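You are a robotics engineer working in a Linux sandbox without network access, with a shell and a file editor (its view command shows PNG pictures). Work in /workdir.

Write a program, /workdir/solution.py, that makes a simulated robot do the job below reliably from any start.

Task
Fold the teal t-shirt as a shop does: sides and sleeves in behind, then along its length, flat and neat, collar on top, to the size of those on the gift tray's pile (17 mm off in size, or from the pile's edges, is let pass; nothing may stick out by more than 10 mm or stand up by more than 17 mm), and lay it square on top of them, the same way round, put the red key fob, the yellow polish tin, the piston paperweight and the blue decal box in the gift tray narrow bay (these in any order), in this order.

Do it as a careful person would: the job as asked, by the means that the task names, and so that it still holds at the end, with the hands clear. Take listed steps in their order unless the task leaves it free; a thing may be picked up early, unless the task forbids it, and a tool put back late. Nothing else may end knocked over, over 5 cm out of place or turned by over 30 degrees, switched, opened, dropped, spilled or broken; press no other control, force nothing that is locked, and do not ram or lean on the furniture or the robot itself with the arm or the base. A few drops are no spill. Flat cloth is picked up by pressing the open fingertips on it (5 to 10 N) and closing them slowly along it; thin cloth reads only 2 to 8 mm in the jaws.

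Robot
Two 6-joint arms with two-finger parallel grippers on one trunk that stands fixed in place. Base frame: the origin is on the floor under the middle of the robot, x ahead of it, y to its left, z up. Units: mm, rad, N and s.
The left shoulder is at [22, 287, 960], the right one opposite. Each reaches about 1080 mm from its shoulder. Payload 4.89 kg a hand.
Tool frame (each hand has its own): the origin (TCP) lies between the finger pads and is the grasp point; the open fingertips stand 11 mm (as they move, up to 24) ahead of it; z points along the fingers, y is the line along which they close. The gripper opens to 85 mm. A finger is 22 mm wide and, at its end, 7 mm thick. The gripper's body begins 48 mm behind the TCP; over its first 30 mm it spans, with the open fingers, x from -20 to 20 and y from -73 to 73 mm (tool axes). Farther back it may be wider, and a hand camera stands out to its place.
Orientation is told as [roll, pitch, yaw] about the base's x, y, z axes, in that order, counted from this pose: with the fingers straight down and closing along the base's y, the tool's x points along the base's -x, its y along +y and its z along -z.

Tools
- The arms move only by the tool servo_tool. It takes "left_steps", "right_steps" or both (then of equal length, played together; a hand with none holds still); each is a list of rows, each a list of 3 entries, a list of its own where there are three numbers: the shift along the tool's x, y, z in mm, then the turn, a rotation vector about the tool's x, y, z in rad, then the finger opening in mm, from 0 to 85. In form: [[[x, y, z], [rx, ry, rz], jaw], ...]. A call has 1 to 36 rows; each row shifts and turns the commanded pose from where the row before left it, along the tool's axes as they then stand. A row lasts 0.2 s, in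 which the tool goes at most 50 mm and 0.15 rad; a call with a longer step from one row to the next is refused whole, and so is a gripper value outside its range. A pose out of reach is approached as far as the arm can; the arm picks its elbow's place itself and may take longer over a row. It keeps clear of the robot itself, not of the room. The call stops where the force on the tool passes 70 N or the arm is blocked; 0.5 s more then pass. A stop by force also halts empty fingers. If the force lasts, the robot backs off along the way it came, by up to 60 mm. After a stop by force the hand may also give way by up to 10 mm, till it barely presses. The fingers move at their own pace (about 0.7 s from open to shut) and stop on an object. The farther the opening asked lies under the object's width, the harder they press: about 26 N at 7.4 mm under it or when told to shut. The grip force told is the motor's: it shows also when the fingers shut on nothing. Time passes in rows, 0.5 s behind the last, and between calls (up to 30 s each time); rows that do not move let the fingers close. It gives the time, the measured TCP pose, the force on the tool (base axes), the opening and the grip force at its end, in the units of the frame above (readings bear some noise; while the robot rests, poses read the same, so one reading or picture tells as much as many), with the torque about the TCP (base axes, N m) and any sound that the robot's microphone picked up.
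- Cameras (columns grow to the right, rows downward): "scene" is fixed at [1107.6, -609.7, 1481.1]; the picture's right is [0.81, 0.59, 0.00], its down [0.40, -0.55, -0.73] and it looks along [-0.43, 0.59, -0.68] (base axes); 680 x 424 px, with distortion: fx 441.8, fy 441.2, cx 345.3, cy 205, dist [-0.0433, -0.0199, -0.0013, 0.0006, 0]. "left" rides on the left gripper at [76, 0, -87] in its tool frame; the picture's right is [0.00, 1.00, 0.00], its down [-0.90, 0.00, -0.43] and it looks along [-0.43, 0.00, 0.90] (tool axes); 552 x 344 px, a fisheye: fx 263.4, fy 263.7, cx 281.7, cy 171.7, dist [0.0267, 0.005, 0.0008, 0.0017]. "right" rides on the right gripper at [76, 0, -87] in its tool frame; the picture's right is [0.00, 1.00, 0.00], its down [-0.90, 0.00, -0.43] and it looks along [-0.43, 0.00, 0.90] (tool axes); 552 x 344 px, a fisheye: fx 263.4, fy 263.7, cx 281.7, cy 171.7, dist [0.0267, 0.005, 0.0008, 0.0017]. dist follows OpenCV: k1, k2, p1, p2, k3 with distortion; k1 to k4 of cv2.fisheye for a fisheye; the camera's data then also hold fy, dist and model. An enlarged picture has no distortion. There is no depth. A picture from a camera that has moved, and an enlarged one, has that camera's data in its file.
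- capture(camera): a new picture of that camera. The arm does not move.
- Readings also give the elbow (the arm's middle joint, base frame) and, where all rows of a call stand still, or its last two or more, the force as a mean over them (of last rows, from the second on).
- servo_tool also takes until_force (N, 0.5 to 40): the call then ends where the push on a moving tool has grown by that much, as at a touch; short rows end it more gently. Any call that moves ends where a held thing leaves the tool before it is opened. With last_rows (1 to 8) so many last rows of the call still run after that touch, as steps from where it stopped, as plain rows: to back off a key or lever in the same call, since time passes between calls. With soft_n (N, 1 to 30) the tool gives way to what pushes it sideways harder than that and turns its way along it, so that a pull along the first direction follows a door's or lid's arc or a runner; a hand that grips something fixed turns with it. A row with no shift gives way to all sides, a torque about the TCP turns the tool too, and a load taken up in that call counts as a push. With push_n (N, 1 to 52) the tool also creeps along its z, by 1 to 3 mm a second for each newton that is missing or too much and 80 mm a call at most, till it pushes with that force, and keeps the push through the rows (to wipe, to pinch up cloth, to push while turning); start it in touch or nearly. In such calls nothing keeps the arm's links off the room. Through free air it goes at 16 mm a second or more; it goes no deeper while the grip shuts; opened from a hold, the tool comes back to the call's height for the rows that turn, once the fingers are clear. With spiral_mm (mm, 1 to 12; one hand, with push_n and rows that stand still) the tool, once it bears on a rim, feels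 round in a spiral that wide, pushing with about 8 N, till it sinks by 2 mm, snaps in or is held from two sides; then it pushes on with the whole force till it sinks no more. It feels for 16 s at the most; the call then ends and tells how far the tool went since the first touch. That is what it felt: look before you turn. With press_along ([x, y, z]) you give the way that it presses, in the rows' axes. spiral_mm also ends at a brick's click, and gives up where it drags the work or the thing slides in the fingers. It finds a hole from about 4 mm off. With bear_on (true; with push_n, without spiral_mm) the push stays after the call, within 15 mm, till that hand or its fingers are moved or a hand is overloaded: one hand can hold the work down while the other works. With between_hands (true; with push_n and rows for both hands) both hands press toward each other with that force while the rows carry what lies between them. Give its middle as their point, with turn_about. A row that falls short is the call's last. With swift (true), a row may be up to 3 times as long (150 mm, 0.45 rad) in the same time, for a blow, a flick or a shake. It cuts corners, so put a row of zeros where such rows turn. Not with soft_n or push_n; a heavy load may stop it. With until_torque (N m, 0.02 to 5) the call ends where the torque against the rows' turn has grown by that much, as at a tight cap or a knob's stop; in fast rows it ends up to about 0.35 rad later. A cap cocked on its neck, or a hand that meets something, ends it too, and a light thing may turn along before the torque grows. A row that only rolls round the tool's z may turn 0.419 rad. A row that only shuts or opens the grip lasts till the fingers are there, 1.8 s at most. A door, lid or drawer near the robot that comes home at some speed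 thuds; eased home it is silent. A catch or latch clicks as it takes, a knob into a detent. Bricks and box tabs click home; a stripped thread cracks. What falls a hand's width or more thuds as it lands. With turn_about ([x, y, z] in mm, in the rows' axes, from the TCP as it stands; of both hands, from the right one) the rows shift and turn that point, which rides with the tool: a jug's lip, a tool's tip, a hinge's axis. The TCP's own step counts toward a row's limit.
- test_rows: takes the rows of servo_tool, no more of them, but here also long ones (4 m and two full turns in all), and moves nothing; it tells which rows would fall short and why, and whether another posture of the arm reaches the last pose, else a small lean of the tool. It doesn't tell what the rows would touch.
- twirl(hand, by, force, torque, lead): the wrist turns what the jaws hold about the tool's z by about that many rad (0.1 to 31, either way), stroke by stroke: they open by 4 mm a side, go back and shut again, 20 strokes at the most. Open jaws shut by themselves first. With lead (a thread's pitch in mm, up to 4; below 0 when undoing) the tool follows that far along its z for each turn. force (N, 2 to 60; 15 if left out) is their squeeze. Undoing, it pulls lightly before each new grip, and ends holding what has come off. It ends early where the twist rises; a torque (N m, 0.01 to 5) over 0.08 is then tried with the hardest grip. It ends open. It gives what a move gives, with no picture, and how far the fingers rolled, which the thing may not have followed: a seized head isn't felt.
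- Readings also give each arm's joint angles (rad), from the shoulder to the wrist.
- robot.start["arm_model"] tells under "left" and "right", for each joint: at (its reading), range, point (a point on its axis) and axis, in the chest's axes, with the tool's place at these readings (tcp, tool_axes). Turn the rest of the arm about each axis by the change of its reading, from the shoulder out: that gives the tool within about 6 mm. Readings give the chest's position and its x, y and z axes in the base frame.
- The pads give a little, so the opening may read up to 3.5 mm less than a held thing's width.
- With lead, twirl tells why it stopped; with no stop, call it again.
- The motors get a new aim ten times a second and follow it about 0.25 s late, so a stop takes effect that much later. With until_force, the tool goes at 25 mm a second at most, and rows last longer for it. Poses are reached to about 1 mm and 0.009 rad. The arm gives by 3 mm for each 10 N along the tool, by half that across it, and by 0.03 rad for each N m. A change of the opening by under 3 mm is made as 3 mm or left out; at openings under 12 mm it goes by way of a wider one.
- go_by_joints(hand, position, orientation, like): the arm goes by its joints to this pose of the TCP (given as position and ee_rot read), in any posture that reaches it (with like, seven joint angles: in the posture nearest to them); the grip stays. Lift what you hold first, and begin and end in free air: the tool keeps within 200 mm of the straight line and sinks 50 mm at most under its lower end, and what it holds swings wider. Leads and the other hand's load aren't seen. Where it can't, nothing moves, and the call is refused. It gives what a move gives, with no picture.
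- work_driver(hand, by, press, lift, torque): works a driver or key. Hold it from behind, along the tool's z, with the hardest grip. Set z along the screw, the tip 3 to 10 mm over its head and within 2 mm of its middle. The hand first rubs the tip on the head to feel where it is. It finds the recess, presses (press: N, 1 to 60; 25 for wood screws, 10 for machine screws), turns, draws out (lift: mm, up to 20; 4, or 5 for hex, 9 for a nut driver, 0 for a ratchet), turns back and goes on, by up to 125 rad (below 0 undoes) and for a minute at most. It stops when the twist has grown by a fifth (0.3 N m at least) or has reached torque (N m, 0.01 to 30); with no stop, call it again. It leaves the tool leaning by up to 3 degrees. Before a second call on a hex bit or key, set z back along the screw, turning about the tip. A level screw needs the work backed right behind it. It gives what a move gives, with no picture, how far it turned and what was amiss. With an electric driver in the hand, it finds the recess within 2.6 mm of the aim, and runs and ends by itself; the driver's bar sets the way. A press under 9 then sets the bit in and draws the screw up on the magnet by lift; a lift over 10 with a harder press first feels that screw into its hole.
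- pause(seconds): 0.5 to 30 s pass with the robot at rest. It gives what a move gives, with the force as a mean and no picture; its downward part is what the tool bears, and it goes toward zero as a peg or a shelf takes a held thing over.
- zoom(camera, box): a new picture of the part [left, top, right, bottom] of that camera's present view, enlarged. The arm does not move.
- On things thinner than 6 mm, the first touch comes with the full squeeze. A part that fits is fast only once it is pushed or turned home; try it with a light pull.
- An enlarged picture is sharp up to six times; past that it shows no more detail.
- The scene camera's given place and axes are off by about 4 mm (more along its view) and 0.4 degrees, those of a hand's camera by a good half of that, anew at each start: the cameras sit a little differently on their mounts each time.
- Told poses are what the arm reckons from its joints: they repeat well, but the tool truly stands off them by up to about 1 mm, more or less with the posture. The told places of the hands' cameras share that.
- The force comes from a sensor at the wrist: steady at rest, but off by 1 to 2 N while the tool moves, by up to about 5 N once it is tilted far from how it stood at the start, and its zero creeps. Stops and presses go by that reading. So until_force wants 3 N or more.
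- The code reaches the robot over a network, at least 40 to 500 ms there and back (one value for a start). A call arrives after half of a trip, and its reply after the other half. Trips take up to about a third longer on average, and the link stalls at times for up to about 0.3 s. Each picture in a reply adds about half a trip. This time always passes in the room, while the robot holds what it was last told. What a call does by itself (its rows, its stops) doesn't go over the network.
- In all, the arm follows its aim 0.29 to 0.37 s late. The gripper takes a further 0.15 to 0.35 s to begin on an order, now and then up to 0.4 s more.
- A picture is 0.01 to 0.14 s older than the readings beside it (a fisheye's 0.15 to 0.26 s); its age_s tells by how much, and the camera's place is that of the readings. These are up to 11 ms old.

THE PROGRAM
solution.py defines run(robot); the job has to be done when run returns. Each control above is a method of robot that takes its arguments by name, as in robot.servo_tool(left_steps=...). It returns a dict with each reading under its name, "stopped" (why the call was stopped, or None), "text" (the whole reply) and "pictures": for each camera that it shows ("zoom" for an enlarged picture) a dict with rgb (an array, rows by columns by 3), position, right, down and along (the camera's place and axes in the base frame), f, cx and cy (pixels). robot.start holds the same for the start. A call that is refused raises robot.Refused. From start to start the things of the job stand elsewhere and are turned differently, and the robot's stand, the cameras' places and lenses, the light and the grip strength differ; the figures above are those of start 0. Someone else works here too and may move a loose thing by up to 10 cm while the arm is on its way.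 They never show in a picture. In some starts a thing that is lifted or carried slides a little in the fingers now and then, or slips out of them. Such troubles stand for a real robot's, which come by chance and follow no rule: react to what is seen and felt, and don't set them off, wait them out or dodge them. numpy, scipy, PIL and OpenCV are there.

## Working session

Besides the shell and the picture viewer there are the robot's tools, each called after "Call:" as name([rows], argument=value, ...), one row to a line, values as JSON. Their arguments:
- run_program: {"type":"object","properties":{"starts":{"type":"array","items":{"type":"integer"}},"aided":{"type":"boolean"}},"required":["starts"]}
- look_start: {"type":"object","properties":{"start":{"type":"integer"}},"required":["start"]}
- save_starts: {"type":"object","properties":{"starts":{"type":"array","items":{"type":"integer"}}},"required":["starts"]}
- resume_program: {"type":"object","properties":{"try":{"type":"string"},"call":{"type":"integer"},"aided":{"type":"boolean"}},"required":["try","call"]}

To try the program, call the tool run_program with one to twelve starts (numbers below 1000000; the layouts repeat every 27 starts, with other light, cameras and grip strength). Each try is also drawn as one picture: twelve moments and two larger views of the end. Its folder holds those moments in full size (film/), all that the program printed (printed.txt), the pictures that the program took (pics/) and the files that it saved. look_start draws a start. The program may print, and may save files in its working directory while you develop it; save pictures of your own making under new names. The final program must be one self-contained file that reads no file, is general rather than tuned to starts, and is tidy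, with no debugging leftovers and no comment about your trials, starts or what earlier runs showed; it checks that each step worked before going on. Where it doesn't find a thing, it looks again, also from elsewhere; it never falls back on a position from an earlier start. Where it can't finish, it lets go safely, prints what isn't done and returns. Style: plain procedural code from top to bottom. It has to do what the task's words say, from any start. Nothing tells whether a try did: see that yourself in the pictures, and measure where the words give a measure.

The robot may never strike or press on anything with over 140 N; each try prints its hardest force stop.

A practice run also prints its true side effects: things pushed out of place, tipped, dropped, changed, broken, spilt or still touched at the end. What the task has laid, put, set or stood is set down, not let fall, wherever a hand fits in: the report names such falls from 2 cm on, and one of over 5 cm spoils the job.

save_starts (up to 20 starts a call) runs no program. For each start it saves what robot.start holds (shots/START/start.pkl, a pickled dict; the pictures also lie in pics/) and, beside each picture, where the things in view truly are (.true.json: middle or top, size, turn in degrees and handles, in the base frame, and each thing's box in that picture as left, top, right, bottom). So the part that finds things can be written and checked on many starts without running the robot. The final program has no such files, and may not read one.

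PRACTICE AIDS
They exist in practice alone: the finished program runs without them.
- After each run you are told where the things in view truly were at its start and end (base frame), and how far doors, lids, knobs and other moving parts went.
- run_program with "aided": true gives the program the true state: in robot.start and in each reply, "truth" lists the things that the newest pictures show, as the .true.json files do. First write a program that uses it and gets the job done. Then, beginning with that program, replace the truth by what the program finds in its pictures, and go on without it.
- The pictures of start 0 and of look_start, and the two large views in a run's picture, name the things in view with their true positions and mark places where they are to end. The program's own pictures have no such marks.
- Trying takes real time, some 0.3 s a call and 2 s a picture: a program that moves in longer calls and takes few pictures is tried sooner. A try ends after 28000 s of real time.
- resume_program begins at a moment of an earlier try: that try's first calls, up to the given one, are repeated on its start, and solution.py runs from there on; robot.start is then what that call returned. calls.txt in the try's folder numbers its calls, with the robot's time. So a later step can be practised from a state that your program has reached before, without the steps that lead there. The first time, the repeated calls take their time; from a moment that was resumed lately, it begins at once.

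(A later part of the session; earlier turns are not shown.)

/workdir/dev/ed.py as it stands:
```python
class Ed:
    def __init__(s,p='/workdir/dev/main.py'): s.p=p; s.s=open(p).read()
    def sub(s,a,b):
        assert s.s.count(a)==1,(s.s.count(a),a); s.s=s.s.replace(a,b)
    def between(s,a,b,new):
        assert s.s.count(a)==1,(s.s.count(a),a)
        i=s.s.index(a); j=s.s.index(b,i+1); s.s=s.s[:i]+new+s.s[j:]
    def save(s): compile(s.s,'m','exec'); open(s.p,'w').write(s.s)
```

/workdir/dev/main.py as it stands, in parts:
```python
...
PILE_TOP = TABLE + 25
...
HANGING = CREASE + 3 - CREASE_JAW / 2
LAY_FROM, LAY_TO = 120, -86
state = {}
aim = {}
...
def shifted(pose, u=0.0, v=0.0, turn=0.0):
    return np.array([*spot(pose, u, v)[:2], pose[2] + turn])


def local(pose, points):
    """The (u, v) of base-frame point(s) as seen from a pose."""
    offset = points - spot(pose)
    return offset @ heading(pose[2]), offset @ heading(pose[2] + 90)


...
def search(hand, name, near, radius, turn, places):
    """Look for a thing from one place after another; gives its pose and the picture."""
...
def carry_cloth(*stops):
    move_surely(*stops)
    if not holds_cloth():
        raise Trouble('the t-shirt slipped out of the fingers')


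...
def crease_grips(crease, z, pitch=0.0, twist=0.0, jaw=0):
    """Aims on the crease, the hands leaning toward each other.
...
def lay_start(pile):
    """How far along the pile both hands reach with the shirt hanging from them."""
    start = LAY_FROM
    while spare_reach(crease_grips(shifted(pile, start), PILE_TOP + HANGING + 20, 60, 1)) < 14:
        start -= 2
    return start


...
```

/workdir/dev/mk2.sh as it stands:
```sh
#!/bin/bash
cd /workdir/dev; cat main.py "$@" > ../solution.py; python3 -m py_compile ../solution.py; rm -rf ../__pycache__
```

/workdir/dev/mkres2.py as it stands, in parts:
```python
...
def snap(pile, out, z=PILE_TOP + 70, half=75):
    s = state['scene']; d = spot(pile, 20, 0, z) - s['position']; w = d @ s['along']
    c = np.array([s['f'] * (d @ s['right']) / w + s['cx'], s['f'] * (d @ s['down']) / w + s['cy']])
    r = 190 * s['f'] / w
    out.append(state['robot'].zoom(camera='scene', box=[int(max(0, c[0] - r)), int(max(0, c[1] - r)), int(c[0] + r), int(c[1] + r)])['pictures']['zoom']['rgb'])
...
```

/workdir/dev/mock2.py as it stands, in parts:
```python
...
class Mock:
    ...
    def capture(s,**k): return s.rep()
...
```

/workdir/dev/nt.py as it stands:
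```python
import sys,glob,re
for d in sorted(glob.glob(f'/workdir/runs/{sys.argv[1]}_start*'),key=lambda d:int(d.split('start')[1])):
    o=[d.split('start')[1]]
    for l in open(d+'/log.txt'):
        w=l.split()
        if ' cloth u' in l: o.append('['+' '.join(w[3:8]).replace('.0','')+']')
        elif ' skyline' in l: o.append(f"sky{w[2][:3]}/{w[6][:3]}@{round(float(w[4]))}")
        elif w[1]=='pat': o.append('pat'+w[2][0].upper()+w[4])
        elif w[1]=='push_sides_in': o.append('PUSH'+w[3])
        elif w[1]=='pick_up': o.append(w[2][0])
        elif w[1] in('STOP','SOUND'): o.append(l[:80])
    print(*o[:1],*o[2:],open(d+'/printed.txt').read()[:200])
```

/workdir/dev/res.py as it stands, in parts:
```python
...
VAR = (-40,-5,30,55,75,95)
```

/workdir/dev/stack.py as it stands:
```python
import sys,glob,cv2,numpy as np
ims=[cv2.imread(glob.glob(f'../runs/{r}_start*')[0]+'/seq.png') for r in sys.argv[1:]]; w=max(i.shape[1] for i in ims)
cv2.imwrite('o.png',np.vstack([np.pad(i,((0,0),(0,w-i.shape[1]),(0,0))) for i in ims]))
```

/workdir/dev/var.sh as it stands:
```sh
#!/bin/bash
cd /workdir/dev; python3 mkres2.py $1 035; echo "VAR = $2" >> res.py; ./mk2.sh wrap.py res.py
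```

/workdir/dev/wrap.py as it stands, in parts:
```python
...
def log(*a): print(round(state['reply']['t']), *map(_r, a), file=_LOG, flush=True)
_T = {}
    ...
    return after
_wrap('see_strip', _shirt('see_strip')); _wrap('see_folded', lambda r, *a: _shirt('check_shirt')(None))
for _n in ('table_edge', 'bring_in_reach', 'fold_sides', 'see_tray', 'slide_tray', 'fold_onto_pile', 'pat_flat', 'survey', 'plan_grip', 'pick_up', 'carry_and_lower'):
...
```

View /workdir/dev/o.png

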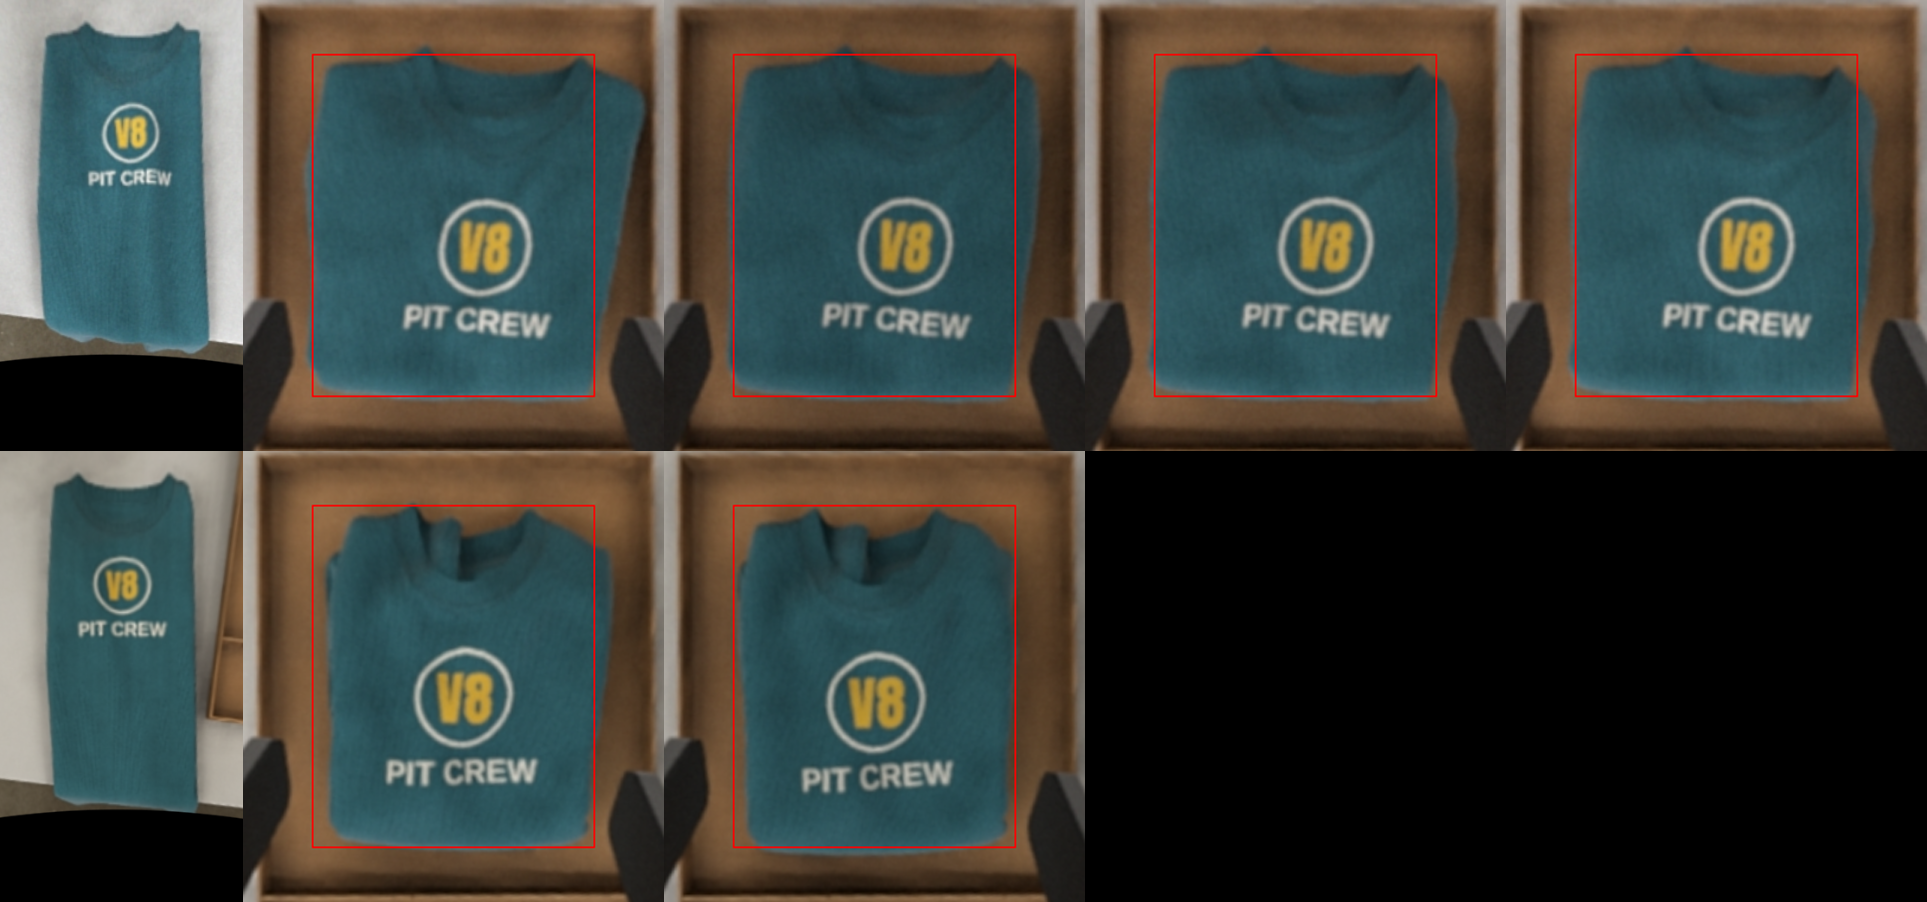

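```bash
cd /workdir/dev; cat > dl.py <<'E'
import glob,sys,re
D={}
for d in sorted(glob.glob(f'../runs/{sys.argv[1]}_start*')):
    L=open(d+'/log.txt').read().split('\n'); g=lambda key:[l for l in L if l.split()[1:2]==[key]]
    tray,pile=eval(re.search(r'\[\[.*\]\]',g('see_tray')[-1])[0])
    D[int(d.split('start')[1])]=dict(mount={l.split()[2]:eval(l[l.index('['):]) for l in g('calib')},tray=tray,pile=pile,crease=eval(re.search(r'\[.*?\]',g('see_strip')[-1])[0]))
open(f'D{sys.argv[1]}.txt','w').write(repr(D))
E
python3 dl.py 056; sed -i 's/mkres2.py $1 035/mkres2.py $1 035 056/' var.sh; cat body_lay.py; cat > body_sw.py <<'E'
def body(tray, pile, crease):
    out = []
    def over_pile(u, height, pitch, twist, **pace):
        return dict(crease_grips(shifted(pile, u), PILE_TOP + height, pitch, twist), **pace)
    start = lay_start(pile)
    aim.update(over_pile(start, HANGING + 28, 60, 1))
    def neck():
        state['robot'].capture(camera='scene'); t = _T['teal t-shirt']
        print('neck', np.round(local(pile, np.array(t['neck']))), t['neck'][2], 'hem', [np.round(local(pile, np.array(c))).tolist() for c in t['own_corners'][:2]])
    for _ in range(VAR): neck()
    snap(shifted(pile, 80), out, PILE_TOP + 130)
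    carry_cloth(over_pile(start, HANGING + 6, 60, 1, rows=2)); neck()
    carry_cloth(over_pile(LAY_FROM - 50, HANGING - 40, 57, 1, step=16)); neck(); snap(shifted(pile, 60), out, PILE_TOP + 100)
    carry_cloth(over_pile(LAY_FROM - 100, HANGING - 86, 57, 1, step=16)); neck(); snap(pile, out)
    carry_cloth(over_pile(LAY_TO + 30, 28, 52, 0.2, step=16), over_pile(LAY_TO, 12, 50, 0, step=10)); neck(); snap(pile, out)
    cv2.imwrite('seq.png', np.hstack([cv2.resize(np.asarray(i), (450, 450), interpolation=cv2.INTER_AREA) for i in out])[..., ::-1])
E
grep -m1 see_strip ../runs/056_start5025/log.txt; ./var.sh body_sw.py 5
```

```text
def body(tray, pile, crease):
    global see_folded
    F, T0, T1, T2 = VAR
    def over_pile(u, height, pitch, twist, **pace):
        return dict(crease_grips(shifted(pile, u), PILE_TOP + height, pitch, twist), **pace)
    start = min(lay_start(pile), F)
    carry_cloth(over_pile(start, HANGING + 28, 60, T0, rows=4), {'rows': 6})
    carry_cloth(over_pile(start, HANGING + 6, 60, T0, rows=2), over_pile(F - 100, HANGING - 86, 57, T1, step=16),
                over_pile(LAY_TO + 30, 28, 52, T2, step=16), over_pile(LAY_TO, 12, 50, 0, step=10))
    ahead = heading(pile[2]); loose = ahead * 6 + UP * 7
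    move_surely(nudged(loose, jaw=30), {'rows': 2}, nudged(loose - ahead * 48 + UP * 28, rows=4), nudged(loose - ahead * 80 + UP * 150, step=40),
                {'left': left_aside(), 'right': (spot(pile, -70, 0, TABLE + 160), hand_axes(174, -38), 70)})
    print(VAR, 'laid', top_z(), end=' ')
    inner = see_folded; out = []
    def see_folded(pile):
        u, v = inner(pile); print('|', top_z(), 'v', v.min(), v.max(), 'u', u.min(), u.max(), end=' '); snap(pile, out); return u, v
    pat_flat(pile); square_up(pile); save(out)
104 see_strip [765.8, 267.6, 7.5] call 45 {'corners': [[621.0, 148.0, 681.0], [996.0, 208.0, 757.0], [967.0, 381.0, 755.0], [615.0, 315.0, 663.0]], 'top_z': 766.0, 'own_corners': [[647.0, 265.0, 671.0], [634.0, 206.0, 672.0], [894.0, 339.0, 745.0], [879.0, 254.0, 741.0]], 'neck': [991.0, 284.0, 742.0]}
```

Call:
resume_program(try="056_start5025", call=52, aided=true)

```text
start 5025: the program ran to its end; ended at 141 s after 19 calls; force stops 0; side effects: gt tray was pushed out of place; gt tee is still touched; picture: runs/057_start5025/film.png
truly, at the start (base frame, mm): teal t-shirt middle [962.0, 338.0, 742.0], its own corners (two of the hem, then the upper outer ends) [[751.0, 530.0, 742.0], [713.0, 199.0, 742.0], [1047.0, 75.0, 743.0], [1105.0, 576.0, 743.0]], the middle of its top edge [1164.0, 315.0, 742.0], 100% lying open; red key fob middle [901.0, -319.0, 748.0], turned 127.0 degrees; gift tray narrow bay top [807.0, -96.0, 744.0], turned -93.0 degrees; yellow polish tin middle [705.0, -327.0, 751.0], turned 15.0 degrees; piston paperweight middle [757.0, -420.0, 759.0], turned -101.0 degrees; blue decal box middle [911.0, -430.0, 750.0], turned -126.0 degrees
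truly, at the end (base frame, mm): teal t-shirt middle [916.0, -83.0, 781.0], its own corners (two of the hem, then the upper outer ends) [[993.0, -45.0, 775.0], [990.0, -145.0, 777.0], [980.0, -57.0, 795.0], [979.0, -57.0, 786.0]], the middle of its top edge [1021.0, -109.0, 767.0], 28% lying open; red key fob middle [901.0, -319.0, 748.0], turned 127.0 degrees; gift tray narrow bay top [723.0, -69.0, 744.0], turned -93.0 degrees; yellow polish tin middle [705.0, -327.0, 751.0], turned 15.0 degrees; piston paperweight middle [757.0, -420.0, 759.0], turned -101.0 degrees; blue decal box middle [911.0, -430.0, 750.0], turned -126.0 degrees; gift tray middle [879.0, -78.0, 751.0], turned -93.0 degrees; folded teal t-shirt middle [921.0, -79.0, 754.0], turned -94.0 degrees
neck [146. -17.] 799.0 hem [[104.0, 35.0], [120.0, -52.0]]
neck [148. -17.] 799.0 hem [[107.0, 36.0], [123.0, -51.0]]
neck [147. -17.] 799.0 hem [[105.0, 35.0], [121.0, -51.0]]
neck [148. -17.] 799.0 hem [[106.0, 35.0], [122.0, -51.0]]
neck [147. -17.] 799.0 hem [[106.0, 35.0], [122.0, -51.0]]
neck [148. -17.] 778.0 hem [[107.0, 36.0], [122.0, -52.0]]
neck [137.  -9.] 753.0 hem [[78.0, 36.0], [104.0, -54.0]]
neck [139.  -9.] 754.0 hem [[79.0, 37.0], [105.0, -53.0]]
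neck [ 99. -23.] 767.0 hem [[67.0, 39.0], [70.0, -61.0]]
```

```bash
cd /workdir/dev; cat > nk.py <<'E'
import glob,sys,re
from main import *
for r in sys.argv[1:]:
  A=[]
  for d in sorted(glob.glob(f'../runs/{r}_start*')):
    L=open(d+'/log.txt').read().split('\n'); g=lambda key:[l for l in L if l.split()[1:2]==[key]]
    pile=np.array(eval(re.search(r'\[\[.*\]\]',g('see_tray')[-1])[0])[1]); l=g('see_strip')[-1]; crease=np.array(eval(re.search(r'\[.*?\]',l)[0])); t=eval(l[l.index('{'):])
    c=[eval(l[l.index('{'):]) for l in g('check_shirt')]
    w=[l for l in L if ' cloth u' in l][0].split()[9:]
    row=[local(crease,np.array(t['neck']))[1],*[local(crease,np.array(k))[1] for k in t['own_corners']]]
    A.append(row); print(d[-4:],'strip neck v, hems, sleeves',np.round(row).astype(int),' '.join(w),'| last seen neck',np.round(local(pile,np.array(c[-1]['neck']))).astype(int))
  print(np.mean(A,0).round(1),np.std(A,0).round(1))
E
python3 nk.py 056
```

```text
5001 patR57 [-113 110 v -102 82] PUSH62 sky797/797@11 [-116 107 v -91 88] sky797/797@8 T T T T 
5002 patR52 [-114 116 v -96 99] PUSH57 sky800/799@72 patL65 [-114 117 v -94 99] sky796/795@49 T T T T 
5003 patR52 [-117 110 v -92 101] PUSH56 sky797/796@57 [-117 110 v -92 94] sky797/796@58 T T T 244 STOP 98 stopped in row 21 (right hand): the held thing left the tool; the co F T 286 STOP 117 stopped in row 9 (right hand): the held thing left the tool; the co T 
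5006 patR52 [-115 113 v -109 87] PUSH57 sky796/795@41 [-115 113 v -98 88] sky797/795@46 T T T T 
5009 patR52 [-113 116 v -96 98] PUSH57 sky796/796@72 [-112 117 v -96 94] sky796/796@72 T T T 280 STOP 99 stopped in row 17 (right hand): the held thing left the tool; the co T T T 
5010 patR58 [-111 119 v -95 89] sky793/793@72 T T T T 
5012 patR58 [-113 112 v -89 92] sky802/799@45 patL68 [-113 112 v -89 95] sky800/798@56 patL78 [-113 112 v -88 96] sky799/796@56 F T 292 STOP 108 stopped in row 9 (right hand): the held thing left the tool; the co T T T T 
5015 patR58 [-114 111 v -94 102] PUSH62 sky798/796@69 patL70 [-114 110 v -92 100] sky796/796@-72 T T T T 
5016 patR52 [-116 114 v -97 90] sky795/796@54 T T T 226 STOP 89 stopped in row 6 (right hand): the held thing left the tool; the com T T 
5018 patR52 [-113 112 v -101 94] PUSH56 sky794/793@-67 [-114 112 v -94 93] sky794/793@-70 T T T T 
5020 patR52 [-116 111 v -91 98] PUSH56 sky798/797@43 patL64 [-116 112 v -92 97] sky796/793@16 T T T T 
5025 patR58 [-114 115 v -124 95] PUSH63 sky801/797@72 patL71 [-115 115 v -107 95] PUSH76 sky804/804@-72 patR84 [-114 114 v -105 95] PUSH89 sky803/800@-72 patR97 [-114 114 v -102 95] sky800/796@72 F T T T T 
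5001 strip neck v, hems, sleeves [ -3  -4 -36  42 -51] 90 165 167 170 169 167 163 160 | last seen neck [94 12]
5002 strip neck v, hems, sleeves [ -1  18 -32  56 -29] 180 180 183 187 184 182 180 175 | last seen neck [110   7]
5003 strip neck v, hems, sleeves [ -4  -6 -32  32 -35] 162 165 169 171 169 167 164 158 | last seen neck [103   3]
5006 strip neck v, hems, sleeves [  2  27 -36  57  -9] 182 181 181 180 177 177 174 168 | last seen neck [104 -17]
5009 strip neck v, hems, sleeves [  2   4 -32  61 -53] 168 171 174 177 178 174 171 165 | last seen neck [107  -4]
5010 strip neck v, hems, sleeves [ 13  15 -26  57  13] 169 169 170 171 169 165 162 153 | last seen neck [107   6]
5012 strip neck v, hems, sleeves [ -4  -2 -35  39 -38] 167 167 170 171 170 167 163 158 | last seen neck [105   9]
5015 strip neck v, hems, sleeves [  4   9 -51  52 -18] 120 176 175 173 172 172 171 166 | last seen neck [106   5]
5016 strip neck v, hems, sleeves [  1   5 -35  61  -8] 171 171 170 174 175 174 172 165 | last seen neck [105  -2]
5018 strip neck v, hems, sleeves [ -4  30 -40  56 -33] 188 188 188 188 184 179 175 170 | last seen neck [105 -13]
5020 strip neck v, hems, sleeves [ -6   4 -33  51 -40] 171 173 176 178 178 176 173 167 | last seen neck [106   1]
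5025 strip neck v, hems, sleeves [-13  13 -44  54 -28] 122 189 190 191 188 185 182 177 | last seen neck [105 -29]
[ -1.    9.4 -36.   51.6 -27.4] [ 6.1 11.2  6.2  8.8 18.3]
```

```bash
cd /workdir/dev; mv nt.py neat.py; rm -rf __pycache__; cp main.py main_056.py; cat > e41.py <<'E'
from ed import Ed
e=Ed()
e.sub("SIDE_GRIP = {'left': (406, -83), 'right': (24, -89)}","SIDE_GRIP = {'left': (406, -84), 'right': (24, -90)}")
e.sub("SIDE_TURN = {'left': 198, 'right': 184}","SIDE_TURN = {'left': 201, 'right': 187}")
e.sub("CREASE = 230","CREASE = 233")
e.sub("LAY_FROM, LAY_TO = 120, -86","LAY_FROM, LAY_TO = 120, -87")
e.save()
E
PYTHONPATH=. python3 e41.py; python3 mock2.py $(seq 0 26) | grep -v "^Not quite" | sed 's/\[(.\(slide\|pis\).*//' | grep -v "\[\] $"; ./mk2.sh wrap.py
```

```text
25 t 439 calls 124 [('pat/neaten', 12, 348, 258)] 
```

Call:
run_program(starts=[5000,5004,5005,5007,5008,5011,5013,5014,5017,5019,5021,5026], aided=true)

```text
start 5000: the program ran to its end; ended at 425 s after 149 calls; force stops 0; side effects: none; picture: runs/058_start5000/film.png
truly, at the start (base frame, mm): teal t-shirt middle [843.0, 369.0, 742.0], its own corners (two of the hem, then the upper outer ends) [[609.0, 532.0, 742.0], [615.0, 199.0, 742.0], [962.0, 119.0, 743.0], [953.0, 623.0, 743.0]], the middle of its top edge [1046.0, 373.0, 742.0], 100% lying open; red key fob middle [839.0, -318.0, 748.0], turned -106.0 degrees; gift tray narrow bay top [698.0, -108.0, 744.0], turned -88.0 degrees; yellow polish tin middle [736.0, -318.0, 751.0], turned 96.0 degrees; piston paperweight middle [661.0, -372.0, 759.0], turned -21.0 degrees; blue decal box middle [775.0, -435.0, 750.0], turned 139.0 degrees; gift tray middle [853.0, -103.0, 751.0], turned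 -88.0 degrees
truly, at the end (base frame, mm): teal t-shirt middle [886.0, -100.0, 775.0], its own corners (two of the hem, then the upper outer ends) [[967.0, -59.0, 775.0], [967.0, -127.0, 778.0], [927.0, -62.0, 779.0], [947.0, -67.0, 774.0]], the middle of its top edge [1003.0, -115.0, 766.0], 30% lying open; red key fob middle [702.0, -198.0, 752.0], turned -178.0 degrees; gift tray narrow bay top [698.0, -108.0, 744.0], turned -88.0 degrees; yellow polish tin middle [697.0, -70.0, 755.0], turned 98.0 degrees; piston paperweight middle [694.0, -8.0, 763.0], turned -19.0 degrees; blue decal box middle [698.0, -132.0, 754.0], turned 93.0 degrees

start 5004: the program ran to its end; ended at 373 s after 134 calls; force stops 0; side effects: none; picture: runs/058_start5004/film.png
truly, at the start (base frame, mm): teal t-shirt middle [912.0, 345.0, 742.0], its own corners (two of the hem, then the upper outer ends) [[655.0, 469.0, 742.0], [713.0, 141.0, 742.0], [1068.0, 116.0, 743.0], [982.0, 613.0, 743.0]], the middle of its top edge [1112.0, 380.0, 742.0], 100% lying open; red key fob middle [946.0, -295.0, 748.0], turned -136.0 degrees; gift tray narrow bay top [752.0, -77.0, 744.0], turned -90.0 degrees; yellow polish tin middle [723.0, -345.0, 751.0], turned -106.0 degrees; piston paperweight middle [705.0, -465.0, 759.0], turned -82.0 degrees; blue decal box middle [780.0, -472.0, 750.0], turned -128.0 degrees
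truly, at the end (base frame, mm): teal t-shirt middle [941.0, -78.0, 776.0], its own corners (two of the hem, then the upper outer ends) [[1027.0, -59.0, 771.0], [1018.0, -105.0, 773.0], [987.0, -24.0, 780.0], [984.0, -108.0, 771.0]], the middle of its top edge [1059.0, -81.0, 766.0], 29% lying open; red key fob middle [751.0, -171.0, 752.0], turned 180.0 degrees; gift tray narrow bay top [751.0, -77.0, 744.0], turned -90.0 degrees; yellow polish tin middle [750.0, -44.0, 755.0], turned -103.0 degrees; piston paperweight middle [756.0, 23.0, 763.0], turned -82.0 degrees; blue decal box middle [750.0, -105.0, 754.0], turned -90.0 degrees

start 5005: the program ran to its end; ended at 434 s after 165 calls; force stops 0; side effects: none; picture: runs/058_start5005/film.png
truly, at the start (base frame, mm): teal t-shirt middle [902.0, 322.0, 742.0], its own corners (two of the hem, then the upper outer ends) [[699.0, 522.0, 742.0], [648.0, 193.0, 742.0], [976.0, 56.0, 743.0], [1054.0, 554.0, 743.0]], the middle of its top edge [1103.0, 291.0, 742.0], 100% lying open; red key fob middle [759.0, -353.0, 748.0], turned -93.0 degrees; gift tray narrow bay top [723.0, -160.0, 744.0], turned -90.0 degrees; yellow polish tin middle [671.0, -371.0, 751.0], turned 95.0 degrees; piston paperweight middle [673.0, -483.0, 759.0], turned -177.0 degrees; blue decal box middle [841.0, -398.0, 750.0], turned 69.0 degrees; gift tray middle [878.0, -161.0, 751.0], turned -90.0 degrees; folded teal t-shirt middle [921.0, -160.0, 754.0], turned -91.0 degrees
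truly, at the end (base frame, mm): teal t-shirt middle [915.0, -158.0, 777.0], its own corners (two of the hem, then the upper outer ends) [[976.0, -130.0, 781.0], [997.0, -183.0, 771.0], [965.0, -125.0, 780.0], [972.0, -146.0, 773.0]], the middle of its top edge [1033.0, -166.0, 766.0], 30% lying open; red key fob middle [727.0, -253.0, 752.0], turned -180.0 degrees; gift tray narrow bay top [725.0, -160.0, 744.0], turned -90.0 degrees; yellow polish tin middle [723.0, -126.0, 755.0], turned 96.0 degrees; piston paperweight middle [726.0, -60.0, 763.0], turned -174.0 degrees; blue decal box middle [726.0, -188.0, 754.0], turned 90.0 degrees

start 5007: the program ran to its end; ended at 331 s after 150 calls; force stops 0; side effects: gt tray was pushed out of place; picture: runs/058_start5007/film.png
truly, at the start (base frame, mm): teal t-shirt middle [856.0, 358.0, 742.0], its own corners (two of the hem, then the upper outer ends) [[640.0, 544.0, 742.0], [611.0, 212.0, 742.0], [949.0, 97.0, 743.0], [992.0, 600.0, 743.0]], the middle of its top edge [1058.0, 341.0, 742.0], 100% lying open; red key fob middle [810.0, -321.0, 748.0], turned -69.0 degrees; gift tray narrow bay top [741.0, -123.0, 744.0], turned -85.0 degrees; yellow polish tin middle [676.0, -340.0, 751.0], turned 149.0 degrees; piston paperweight middle [687.0, -463.0, 759.0], turned -103.0 degrees; blue decal box middle [758.0, -429.0, 750.0], turned 93.0 degrees
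truly, at the end (base frame, mm): teal t-shirt middle [985.0, -16.0, 776.0], its own corners (two of the hem, then the upper outer ends) [[1079.0, -16.0, 773.0], [1066.0, -67.0, 773.0], [1038.0, 28.0, 785.0], [1021.0, -54.0, 772.0]], the middle of its top edge [1096.0, -46.0, 766.0], 28% lying open; red key fob middle [782.0, -53.0, 752.0], turned -14.0 degrees; gift tray narrow bay top [802.0, 31.0, 744.0], turned -104.0 degrees; yellow polish tin middle [811.0, 61.0, 755.0], turned 130.0 degrees; piston paperweight middle [830.0, 124.0, 763.0], turned -118.0 degrees; blue decal box middle [794.0, 2.0, 754.0], turned 76.0 degrees

start 5008: the program ran to its end; ended at 370 s after 142 calls; force stops 0; side effects: none; picture: runs/058_start5008/film.png
truly, at the start (base frame, mm): teal t-shirt middle [884.0, 294.0, 742.0], its own corners (two of the hem, then the upper outer ends) [[680.0, 493.0, 742.0], [630.0, 164.0, 742.0], [960.0, 27.0, 743.0], [1035.0, 526.0, 743.0]], the middle of its top edge [1085.0, 264.0, 742.0], 100% lying open; red key fob middle [654.0, -385.0, 748.0], turned -13.0 degrees; gift tray narrow bay top [769.0, -139.0, 744.0], turned -97.0 degrees; yellow polish tin middle [645.0, -287.0, 751.0], turned 166.0 degrees; piston paperweight middle [677.0, -513.0, 759.0], turned 1.0 degrees; blue decal box middle [920.0, -424.0, 750.0], turned -70.0 degrees
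truly, at the end (base frame, mm): teal t-shirt middle [963.0, -154.0, 777.0], its own corners (two of the hem, then the upper outer ends) [[1034.0, -150.0, 771.0], [1019.0, -192.0, 769.0], [1032.0, -118.0, 783.0], [1018.0, -177.0, 766.0]], the middle of its top edge [1079.0, -160.0, 767.0], 29% lying open; red key fob middle [762.0, -215.0, 752.0], turned -7.0 degrees; gift tray narrow bay top [770.0, -137.0, 744.0], turned -97.0 degrees; yellow polish tin middle [774.0, -96.0, 755.0], turned 162.0 degrees; piston paperweight middle [780.0, -36.0, 763.0], turned -5.0 degrees; blue decal box middle [768.0, -157.0, 754.0], turned -97.0 degrees

start 5011: the program ran to its end; ended at 386 s after 136 calls; force stops 0; side effects: none; picture: runs/058_start5011/film.png
truly, at the start (base frame, mm): teal t-shirt middle [871.0, 435.0, 742.0], its own corners (two of the hem, then the upper outer ends) [[615.0, 561.0, 742.0], [670.0, 232.0, 742.0], [1025.0, 205.0, 743.0], [943.0, 702.0, 743.0]], the middle of its top edge [1071.0, 468.0, 742.0], 100% lying open; red key fob middle [799.0, -249.0, 748.0], turned -98.0 degrees; gift tray narrow bay top [702.0, -63.0, 744.0], turned -83.0 degrees; yellow polish tin middle [691.0, -287.0, 751.0], turned 133.0 degrees; piston paperweight middle [762.0, -408.0, 759.0], turned -124.0 degrees; blue decal box middle [855.0, -330.0, 750.0], turned 113.0 degrees; gift tray middle [857.0, -44.0, 751.0], turned -83.0 degrees
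truly, at the end (base frame, mm): teal t-shirt middle [891.0, -34.0, 776.0], its own corners (two of the hem, then the upper outer ends) [[973.0, -3.0, 769.0], [975.0, -57.0, 766.0], [934.0, 17.0, 779.0], [950.0, -34.0, 770.0]], the middle of its top edge [1008.0, -26.0, 766.0], 30% lying open; red key fob middle [713.0, -144.0, 752.0], turned -173.0 degrees; gift tray narrow bay top [702.0, -63.0, 744.0], turned -83.0 degrees; yellow polish tin middle [698.0, -19.0, 755.0], turned 140.0 degrees; piston paperweight middle [691.0, 41.0, 763.0], turned -116.0 degrees; blue decal box middle [703.0, -82.0, 754.0], turned 97.0 degrees

start 5013: the program ran to its end; ended at 318 s after 122 calls; force stops 0; side effects: none; picture: runs/058_start5013/film.png
truly, at the start (base frame, mm): teal t-shirt middle [857.0, 367.0, 742.0], its own corners (two of the hem, then the upper outer ends) [[628.0, 537.0, 742.0], [623.0, 204.0, 742.0], [968.0, 113.0, 743.0], [975.0, 618.0, 743.0]], the middle of its top edge [1060.0, 364.0, 742.0], 100% lying open; red key fob middle [948.0, -339.0, 748.0], turned -95.0 degrees; gift tray narrow bay top [712.0, -104.0, 744.0], turned -87.0 degrees; yellow polish tin middle [746.0, -321.0, 751.0], turned 7.0 degrees; piston paperweight middle [688.0, -397.0, 759.0], turned 9.0 degrees; blue decal box middle [869.0, -437.0, 750.0], turned -157.0 degrees; gift tray middle [867.0, -96.0, 751.0], turned -87.0 degrees
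truly, at the end (base frame, mm): teal t-shirt middle [904.0, -90.0, 776.0], its own corners (two of the hem, then the upper outer ends) [[972.0, -69.0, 771.0], [985.0, -101.0, 770.0], [954.0, -37.0, 788.0], [952.0, -116.0, 776.0]], the middle of its top edge [1020.0, -78.0, 766.0], 29% lying open; red key fob middle [718.0, -196.0, 752.0], turned -176.0 degrees; gift tray narrow bay top [712.0, -104.0, 744.0], turned -87.0 degrees; yellow polish tin middle [710.0, -70.0, 755.0], turned 10.0 degrees; piston paperweight middle [707.0, -5.0, 763.0], turned 12.0 degrees; blue decal box middle [713.0, -131.0, 754.0], turned -87.0 degrees

start 5014: the program ran to its end; ended at 383 s after 136 calls; force stops 0; side effects: none; picture: runs/058_start5014/film.png
truly, at the start (base frame, mm): teal t-shirt middle [875.0, 394.0, 742.0], its own corners (two of the hem, then the upper outer ends) [[653.0, 573.0, 742.0], [635.0, 240.0, 742.0], [975.0, 135.0, 743.0], [1004.0, 639.0, 743.0]], the middle of its top edge [1078.0, 382.0, 742.0], 100% lying open; red key fob middle [943.0, -342.0, 748.0], turned -95.0 degrees; gift tray narrow bay top [670.0, -82.0, 744.0], turned -90.0 degrees; yellow polish tin middle [709.0, -299.0, 751.0], turned 123.0 degrees; piston paperweight middle [649.0, -409.0, 759.0], turned -141.0 degrees; blue decal box middle [846.0, -392.0, 750.0], turned 134.0 degrees; gift tray middle [826.0, -82.0, 751.0], turned -90.0 degrees
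truly, at the end (base frame, mm): teal t-shirt middle [861.0, -79.0, 776.0], its own corners (two of the hem, then the upper outer ends) [[925.0, -40.0, 780.0], [935.0, -100.0, 776.0], [913.0, -68.0, 777.0], [915.0, -61.0, 770.0]], the middle of its top edge [979.0, -90.0, 766.0], 30% lying open; red key fob middle [671.0, -169.0, 752.0], turned 180.0 degrees; gift tray narrow bay top [670.0, -82.0, 744.0], turned -90.0 degrees; yellow polish tin middle [671.0, -43.0, 755.0], turned 124.0 degrees; piston paperweight middle [672.0, 20.0, 763.0], turned -141.0 degrees; blue decal box middle [670.0, -104.0, 754.0], turned 90.0 degrees

start 5017: the program ran to its end; ended at 277 s after 122 calls; force stops 0; side effects: none; picture: runs/058_start5017/film.png
truly, at the start (base frame, mm): teal t-shirt middle [881.0, 408.0, 742.0], its own corners (two of the hem, then the upper outer ends) [[646.0, 571.0, 742.0], [651.0, 238.0, 742.0], [999.0, 157.0, 742.0], [991.0, 662.0, 743.0]], the middle of its top edge [1083.0, 411.0, 742.0], 100% lying open; red key fob middle [769.0, -286.0, 748.0], turned -58.0 degrees; gift tray narrow bay top [742.0, -48.0, 744.0], turned -97.0 degrees; yellow polish tin middle [675.0, -295.0, 751.0], turned 142.0 degrees; piston paperweight middle [669.0, -377.0, 759.0], turned 24.0 degrees; blue decal box middle [834.0, -358.0, 750.0], turned 99.0 degrees
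truly, at the end (base frame, mm): teal t-shirt middle [930.0, -67.0, 777.0], its own corners (two of the hem, then the upper outer ends) [[999.0, -70.0, 779.0], [1003.0, -108.0, 772.0], [993.0, -35.0, 788.0], [974.0, -92.0, 771.0]], the middle of its top edge [1046.0, -79.0, 766.0], 28% lying open; red key fob middle [733.0, -128.0, 752.0], turned -7.0 degrees; gift tray narrow bay top [743.0, -48.0, 744.0], turned -97.0 degrees; yellow polish tin middle [746.0, -10.0, 755.0], turned 137.0 degrees; piston paperweight middle [753.0, 53.0, 763.0], turned 17.0 degrees; blue decal box middle [740.0, -72.0, 754.0], turned 83.0 degrees

start 5019: the program ran to its end; ended at 362 s after 142 calls; force stops 0; side effects: none; picture: runs/058_start5019/film.png
truly, at the start (base frame, mm): teal t-shirt middle [874.0, 437.0, 742.0], its own corners (two of the hem, then the upper outer ends) [[619.0, 564.0, 742.0], [672.0, 235.0, 742.0], [1028.0, 207.0, 743.0], [946.0, 705.0, 743.0]], the middle of its top edge [1074.0, 470.0, 742.0], 100% lying open; red key fob middle [873.0, -290.0, 748.0], turned 59.0 degrees; gift tray narrow bay top [674.0, -37.0, 744.0], turned -93.0 degrees; yellow polish tin middle [746.0, -271.0, 751.0], turned -61.0 degrees; piston paperweight middle [643.0, -357.0, 759.0], turned -24.0 degrees; blue decal box middle [815.0, -372.0, 750.0], turned 86.0 degrees; gift tray middle [829.0, -47.0, 751.0], turned -93.0 degrees; folded teal t-shirt middle [872.0, -48.0, 754.0], turned -94.0 degrees
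truly, at the end (base frame, mm): teal t-shirt middle [864.0, -49.0, 777.0], its own corners (two of the hem, then the upper outer ends) [[929.0, -30.0, 780.0], [940.0, -85.0, 775.0], [921.0, -20.0, 783.0], [927.0, -44.0, 771.0]], the middle of its top edge [979.0, -67.0, 766.0], 29% lying open; red key fob middle [669.0, -123.0, 752.0], turned -3.0 degrees; gift tray narrow bay top [674.0, -37.0, 744.0], turned -93.0 degrees; yellow polish tin middle [677.0, -5.0, 755.0], turned -63.0 degrees; piston paperweight middle [682.0, 63.0, 763.0], turned -18.0 degrees; blue decal box middle [674.0, -66.0, 754.0], turned 86.0 degrees

start 5021: the program ran to its end; ended at 341 s after 133 calls; force stops 0; side effects: none; picture: runs/058_start5021/film.png
truly, at the start (base frame, mm): teal t-shirt middle [900.0, 409.0, 742.0], its own corners (two of the hem, then the upper outer ends) [[635.0, 514.0, 742.0], [716.0, 191.0, 742.0], [1073.0, 192.0, 743.0], [950.0, 681.0, 743.0]], the middle of its top edge [1097.0, 458.0, 742.0], 100% lying open; red key fob middle [762.0, -237.0, 748.0], turned -84.0 degrees; gift tray narrow bay top [674.0, -48.0, 744.0], turned -90.0 degrees; yellow polish tin middle [677.0, -283.0, 751.0], turned -7.0 degrees; piston paperweight middle [790.0, -343.0, 759.0], turned 147.0 degrees; blue decal box middle [683.0, -367.0, 750.0], turned 90.0 degrees; gift tray middle [830.0, -49.0, 751.0], turned -90.0 degrees; folded teal t-shirt middle [872.0, -48.0, 754.0], turned -91.0 degrees
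truly, at the end (base frame, mm): teal t-shirt middle [866.0, -48.0, 776.0], its own corners (two of the hem, then the upper outer ends) [[926.0, -10.0, 781.0], [945.0, -76.0, 769.0], [919.0, -23.0, 779.0], [916.0, -35.0, 770.0]], the middle of its top edge [985.0, -63.0, 767.0], 31% lying open; red key fob middle [675.0, -128.0, 752.0], turned -1.0 degrees; gift tray narrow bay top [674.0, -48.0, 744.0], turned -90.0 degrees; yellow polish tin middle [676.0, -8.0, 755.0], turned -8.0 degrees; piston paperweight middle [678.0, 52.0, 763.0], turned 147.0 degrees; blue decal box middle [676.0, -70.0, 754.0], turned 89.0 degrees

start 5026: the program ran to its end; ended at 361 s after 145 calls; force stops 0; side effects: none; picture: runs/058_start5026/film.png
truly, at the start (base frame, mm): teal t-shirt middle [897.0, 429.0, 742.0], its own corners (two of the hem, then the upper outer ends) [[693.0, 628.0, 742.0], [644.0, 298.0, 742.0], [973.0, 162.0, 743.0], [1048.0, 661.0, 743.0]], the middle of its top edge [1098.0, 399.0, 742.0], 100% lying open; red key fob middle [860.0, -280.0, 748.0], turned -109.0 degrees; gift tray narrow bay top [764.0, -31.0, 744.0], turned -95.0 degrees; yellow polish tin middle [672.0, -264.0, 751.0], turned -3.0 degrees; piston paperweight middle [712.0, -329.0, 759.0], turned 176.0 degrees; blue decal box middle [698.0, -420.0, 750.0], turned -72.0 degrees
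truly, at the end (base frame, mm): teal t-shirt middle [950.0, -44.0, 777.0], its own corners (two of the hem, then the upper outer ends) [[1023.0, -23.0, 773.0], [1031.0, -78.0, 769.0], [1002.0, -23.0, 779.0], [997.0, -22.0, 773.0]], the middle of its top edge [1063.0, -68.0, 766.0], 29% lying open; red key fob middle [755.0, -114.0, 752.0], turned 175.0 degrees; gift tray narrow bay top [763.0, -30.0, 744.0], turned -95.0 degrees; yellow polish tin middle [765.0, 10.0, 755.0], turned -9.0 degrees; piston paperweight middle [773.0, 72.0, 763.0], turned 170.0 degrees; blue decal box middle [761.0, -52.0, 754.0], turned -96.0 degrees
```

```bash
cd /workdir/dev; python3 neat.py 058; grep -v "  pic" ../runs/058_start5007/log.txt | cut -c1-170 | sed -n 1,75p
```

```text
5000 patR52 [-118 112 v -107 112] PUSH57 sky805/807@72 patL65 [-119 111 v -101 106] PUSH70 sky807/807@72 patL78 [-120 111 v -98 104] PUSH83 sky804/804@72 patL91 [-120 111 v -98 104] sky794/794@-72 T T T T 
5004 patR58 [-117 112 v -98 92] PUSH62 sky798/797@51 patL70 [-117 114 v -97 91] sky795/795@52 T T T T 
5005 patR58 [-114 115 v -109 93] PUSH63 sky801/799@53 patL71 [-114 113 v -99 95] sky800/798@-72 patR81 [-114 113 v -106 95] PUSH86 sky801/799@-72 [-115 114 v -94 94] sky801/799@-72 T T T T 393 STOP 145 stopped in row 11 (right hand): the held thing left the tool; the c T 
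5007 patR58 [-117 109 v -94 93] sky797/793@62 T T 204 STOP 84 stopped in row 8 (right hand): the held thing left the tool; the com 208 STOP 86 stopped in row 5 (right hand): the held thing left the tool; the com T T T 291 STOP 130 stopped in row 14 (right hand): the held thing left the tool; the c T 
5008 patR58 [-115 115 v -92 96] sky801/799@35 patL68 [-115 114 v -92 97] sky800/797@37 patL78 [-115 114 v -91 97] sky800/797@37 T T T T 
5011 patR52 [-117 115 v -97 106] PUSH57 sky802/801@72 patL65 [-117 114 v -95 102] PUSH70 sky800/798@72 patL78 [-117 114 v -94 101] sky799/797@-72 T T T T 
5013 patR52 [-114 117 v -92 100] PUSH56 sky800/798@43 patL64 [-114 117 v -91 100] sky797/794@36 T T T T 
5014 patR52 [-115 114 v -100 105] PUSH57 sky800/801@72 patL65 [-115 113 v -95 102] PUSH70 sky802/803@72 patL78 [-115 113 v -95 102] sky794/795@-72 T T T T 
5017 patR58 [-116 116 v -97 94] sky797/798@25 T T T T 
5019 patR52 [-116 115 v -111 95] PUSH57 sky799/797@61 patL65 [-116 115 v -103 96] PUSH70 sky798/797@-72 [-116 115 v -96 93] sky798/797@-72 F T T T T 
5021 patR52 [-117 116 v -110 98] PUSH57 sky799/798@-72 patR65 [-117 117 v -104 95] PUSH70 sky797/796@49 [-117 117 v -100 95] sky797/796@47 T T T T 
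5026 patR58 [-116 109 v -101 95] PUSH63 sky802/801@40 patL71 [-116 111 v -95 96] sky802/800@41 patL81 [-116 110 v -95 96] sky801/800@41 T T T T 
5 find gift t [895.7, -110.4, 5.0] 1.0 err [0.3, -0.9, 0.0]
7 find gift t [895.9, -110.4, 5.1] 1.0 err [0.5, -0.9, 0.1]
10 find gift t [894.8, -111.2, 5.1] 1.0 err [-0.6, -1.7, 0.1]
15 find gift t [896.9, -110.3, 5.0] 1.0 err [1.5, -0.8, 0.0]
15 calib right [0.08, 0.25, 1.22, -0.01, -0.12, 0.08]
17 find t-shir [622.1, 374.7, -4.6] 0.95 err [-3.4, -3.3, 0.3]
19 find t-shir [622.1, 374.6, -4.6] 0.95 err [-3.4, -3.4, 0.3]
22 find t-shir [627.3, 371.6, -4.4] 0.97 err [1.8, -6.4, 0.5]
27 find t-shir [620.8, 382.3, -4.5] 0.97 err [-4.7, 4.3, 0.4]
27 calib left [3.62, 3.77, -2.06, -0.14, -0.04, 0.18]
31 find t-shir [627.6, 377.8, -4.6] 1.0 err [2.1, -0.2, 0.3]
31 table_edge 596.62 call 19 gap 85.3
35 feel left True [676.7, 354.0, 753.5] [0.3, 0.7, 1.5]
40 find t-shir [587.6, 301.5, 6.6] 0.97 err [-3.4, 2.0, -0.3]
40 bring_in_reach [587.6, 301.5, 6.6] call 25 gap 85.3
47 feel left True [986.1, 262.6, 766.8] [1.2, 1.9, 3.0]
49 feel right True [607.4, 213.6, 767.7] [0.4, -0.5, 1.3]
54 gaps [3.9, 3.6] call 30
61 gaps [3.6, 3.6] call 31
71 gaps [3.6, 3.6] call 33
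72 gaps [3.6, 3.6] call 34
76 fold_sides [770.1, 264.6, 6.9] call 35 gap 84.8
77 find gift t [896.1, -111.4, 5.0] 1.0 err [0.7, -1.9, -0.0]
77 find pile [940.1, -105.8, 5.0] 1.0 err [1.8, -0.1, 0.0]
77 see_tray [[896.1, -111.4, 5.0], [940.1, -105.8, 5.0]] call 37 gap 84.8
83 feel right False [696.7, -128.8, 774.2] [0.5, -0.4, 0.7]
87 slide_tray [887.2, -109.8, 5.0] call 41 gap 26.0
91 find gift t [888.4, -109.7, 5.1] 1.0 err [1.0, -1.2, 0.1]
91 find pile [932.4, -104.0, 5.2] 1.0 err [2.1, 0.7, 0.2]
91 see_tray [[888.4, -109.7, 5.1], [932.4, -104.0, 5.1]] call 43 gap 85.3
93 cloth u -159 229 v -95 85 widths 169 171 174 176 174 172 167 162
93 see_strip [765.1, 260.5, 7.4] call 45 {'corners': [[579.0, 141.0, 742.0], [1013.0, 236.0, 748.0], [979.0, 366.0, 748.0], [557.0, 309.0, 735.0]], 'top_z': 764.0, 'own_c
100 feel left True [757.0, 317.5, 762.0] [-0.7, -0.4, 2.7]
102 feel right True [772.1, 204.0, 761.9] [-0.1, 0.1, 2.5]
105 gaps [8.1, 6.8] call 50
109 gaps [7.3, 6.8] call 51
114 gaps [7.3, 6.8] call 52
120 gaps [7.3, 6.8] call 53
125 fold_onto_pile None call 54 gap 85.3
152 pat right call 58
152 pat_flat None call 58 gap 85.3
156 cloth u -117 109 v -94 93 widths 166 175 177 180 182 187 187 182
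156 check_shirt None call 60 {'corners': [[835.0, -203.0, 777.0], [1043.0, -173.0, 784.0], [1025.0, -10.0, 784.0], [820.0, -27.0, 773.0]], 'top_z': 793.0, 'own_corners': 
167 skyline 797.0 at 61.81 true 793.0 call 65
171 find gift t [888.0, -109.9, 5.1] 1.0 err [0.6, -1.4, 0.1]
174 survey [[888.0, -109.9, 5.1], {'yellow polish tin': {'pose': [677.0, -340.3, -0.2], 'flat': True}, 'red key fob': {'pose': [806.4, -323.4, 21.1], 'flat': True}, 'pist
174 plan_grip {'grip': [682.4, -463.6, 0.0], 'slot': [724.8, -24.1, 5.1], 'tilt': 0, 'width': 41.64, 'room': 14, 'flat': True, 'tips': 19} call 69 gap 85.3
180 feel right False [682.2, -463.7, 781.3] [-0.1, 0.3, 0.6]
182 pick_up True call 72 gap 41.6
188 feel right True [725.5, -24.4, 785.7] [0.2, 0.0, 0.7]
188 carry_and_lower 0.3 call 74 gap 41.6
193 find gift t [888.1, -110.0, 5.0] 1.0 err [0.7, -1.5, -0.0]
196 survey [[888.1, -110.0, 5.0], {'piston paperweight': {'pose': [727.5, -25.4, 0.0], 'flat': True}, 'yellow polish tin': {'pose': [676.9, -340.4, -0.2], 'flat': True}, 
196 plan_grip {'grip': [676.9, -340.4, -0.2], 'slot': [731.0, -93.6, 5.0], 'tilt': 0, 'width': 52.7, 'room': 14, 'flat': True, 'tips': 5} call 80 gap 84.8
202 feel right False [678.3, -340.5, 764.0] [-0.1, -0.3, 1.0]
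204 pick_up True call 83 gap 52.5
204 STOP 84 stopped in row 8 (right hand): the held thing left the tool; the commanded pose is now the measured one
208 feel right True [714.7, -174.4, 805.8] [0.4, 0.3, 3.4]
208 carry_and_lower 36.19 call 85 gap 13.3
208 STOP 86 stopped in row 5 (right hand): the held thing left the tool; the commanded pose is now the measured one
209 carry_and_lower 33.19 call 86 gap 10.4
214 find gift t [951.1, -10.1, -14.3] 0.93 err [-1.3, -3.6, -0.3]
231 survey [[951.1, -10.1, -14.3], {'yellow polish tin': {'pose': [722.4, -121.8, 0.2], 'flat': True}, 'red key fob': {'pose': [806.5, -323.4, 21.6], 'flat': True}, 'blue
235 find gift t [952.9, -9.5, -14.4] 0.96 err [0.5, -3.0, -0.4]
238 survey [[952.9, -9.5, -14.4], {'piston paperweight': {'pose': [829.2, 124.0, 0.0], 'flat': True}, 'yellow polish tin': {'pose': [722.7, -122.1, -0.3], 'flat': True}, 
238 plan_grip {'grip': [722.7, -122.1, 29.7], 'slot': [810.5, 59.0, -14.4], 'tilt': 0, 'width': 52.7, 'room': 14, 'flat': True, 'tips': 5} call 104 gap 85.3
244 feel right False [721.4, -123.0, 765.1] [-0.1, 0.4, 0.8]
246 pick_up True call 107 gap 52.5
252 feel right True [809.3, 57.7, 769.8] [0.4, -0.7, 1.3]
252 carry_and_lower 0.19 call 109 gap 52.5
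257 find gift t [952.9, -9.1, -14.4] 0.98 err [0.5, -2.6, -0.4]
260 survey [[952.9, -9.1, -14.4], {'piston paperweight': {'pose': [829.0, 124.8, 0.0], 'flat': True}, 'yellow polish tin': {'pose': [812.9, 57.5, 0.2], 'flat': True}, 'bl
260 plan_grip {'grip': [759.1, -431.1, 2.3], 'slot': [795.6, 1.4, -14.4], 'tilt': 0, 'width': 34.0, 'room': 14, 'flat': True, 'tips': 5} call 115 gap 85.3
267 feel right False [759.8, -430.7, 767.6] [0.0, -0.2, 1.2]
268 pick_up True call 118 gap 33.3
```

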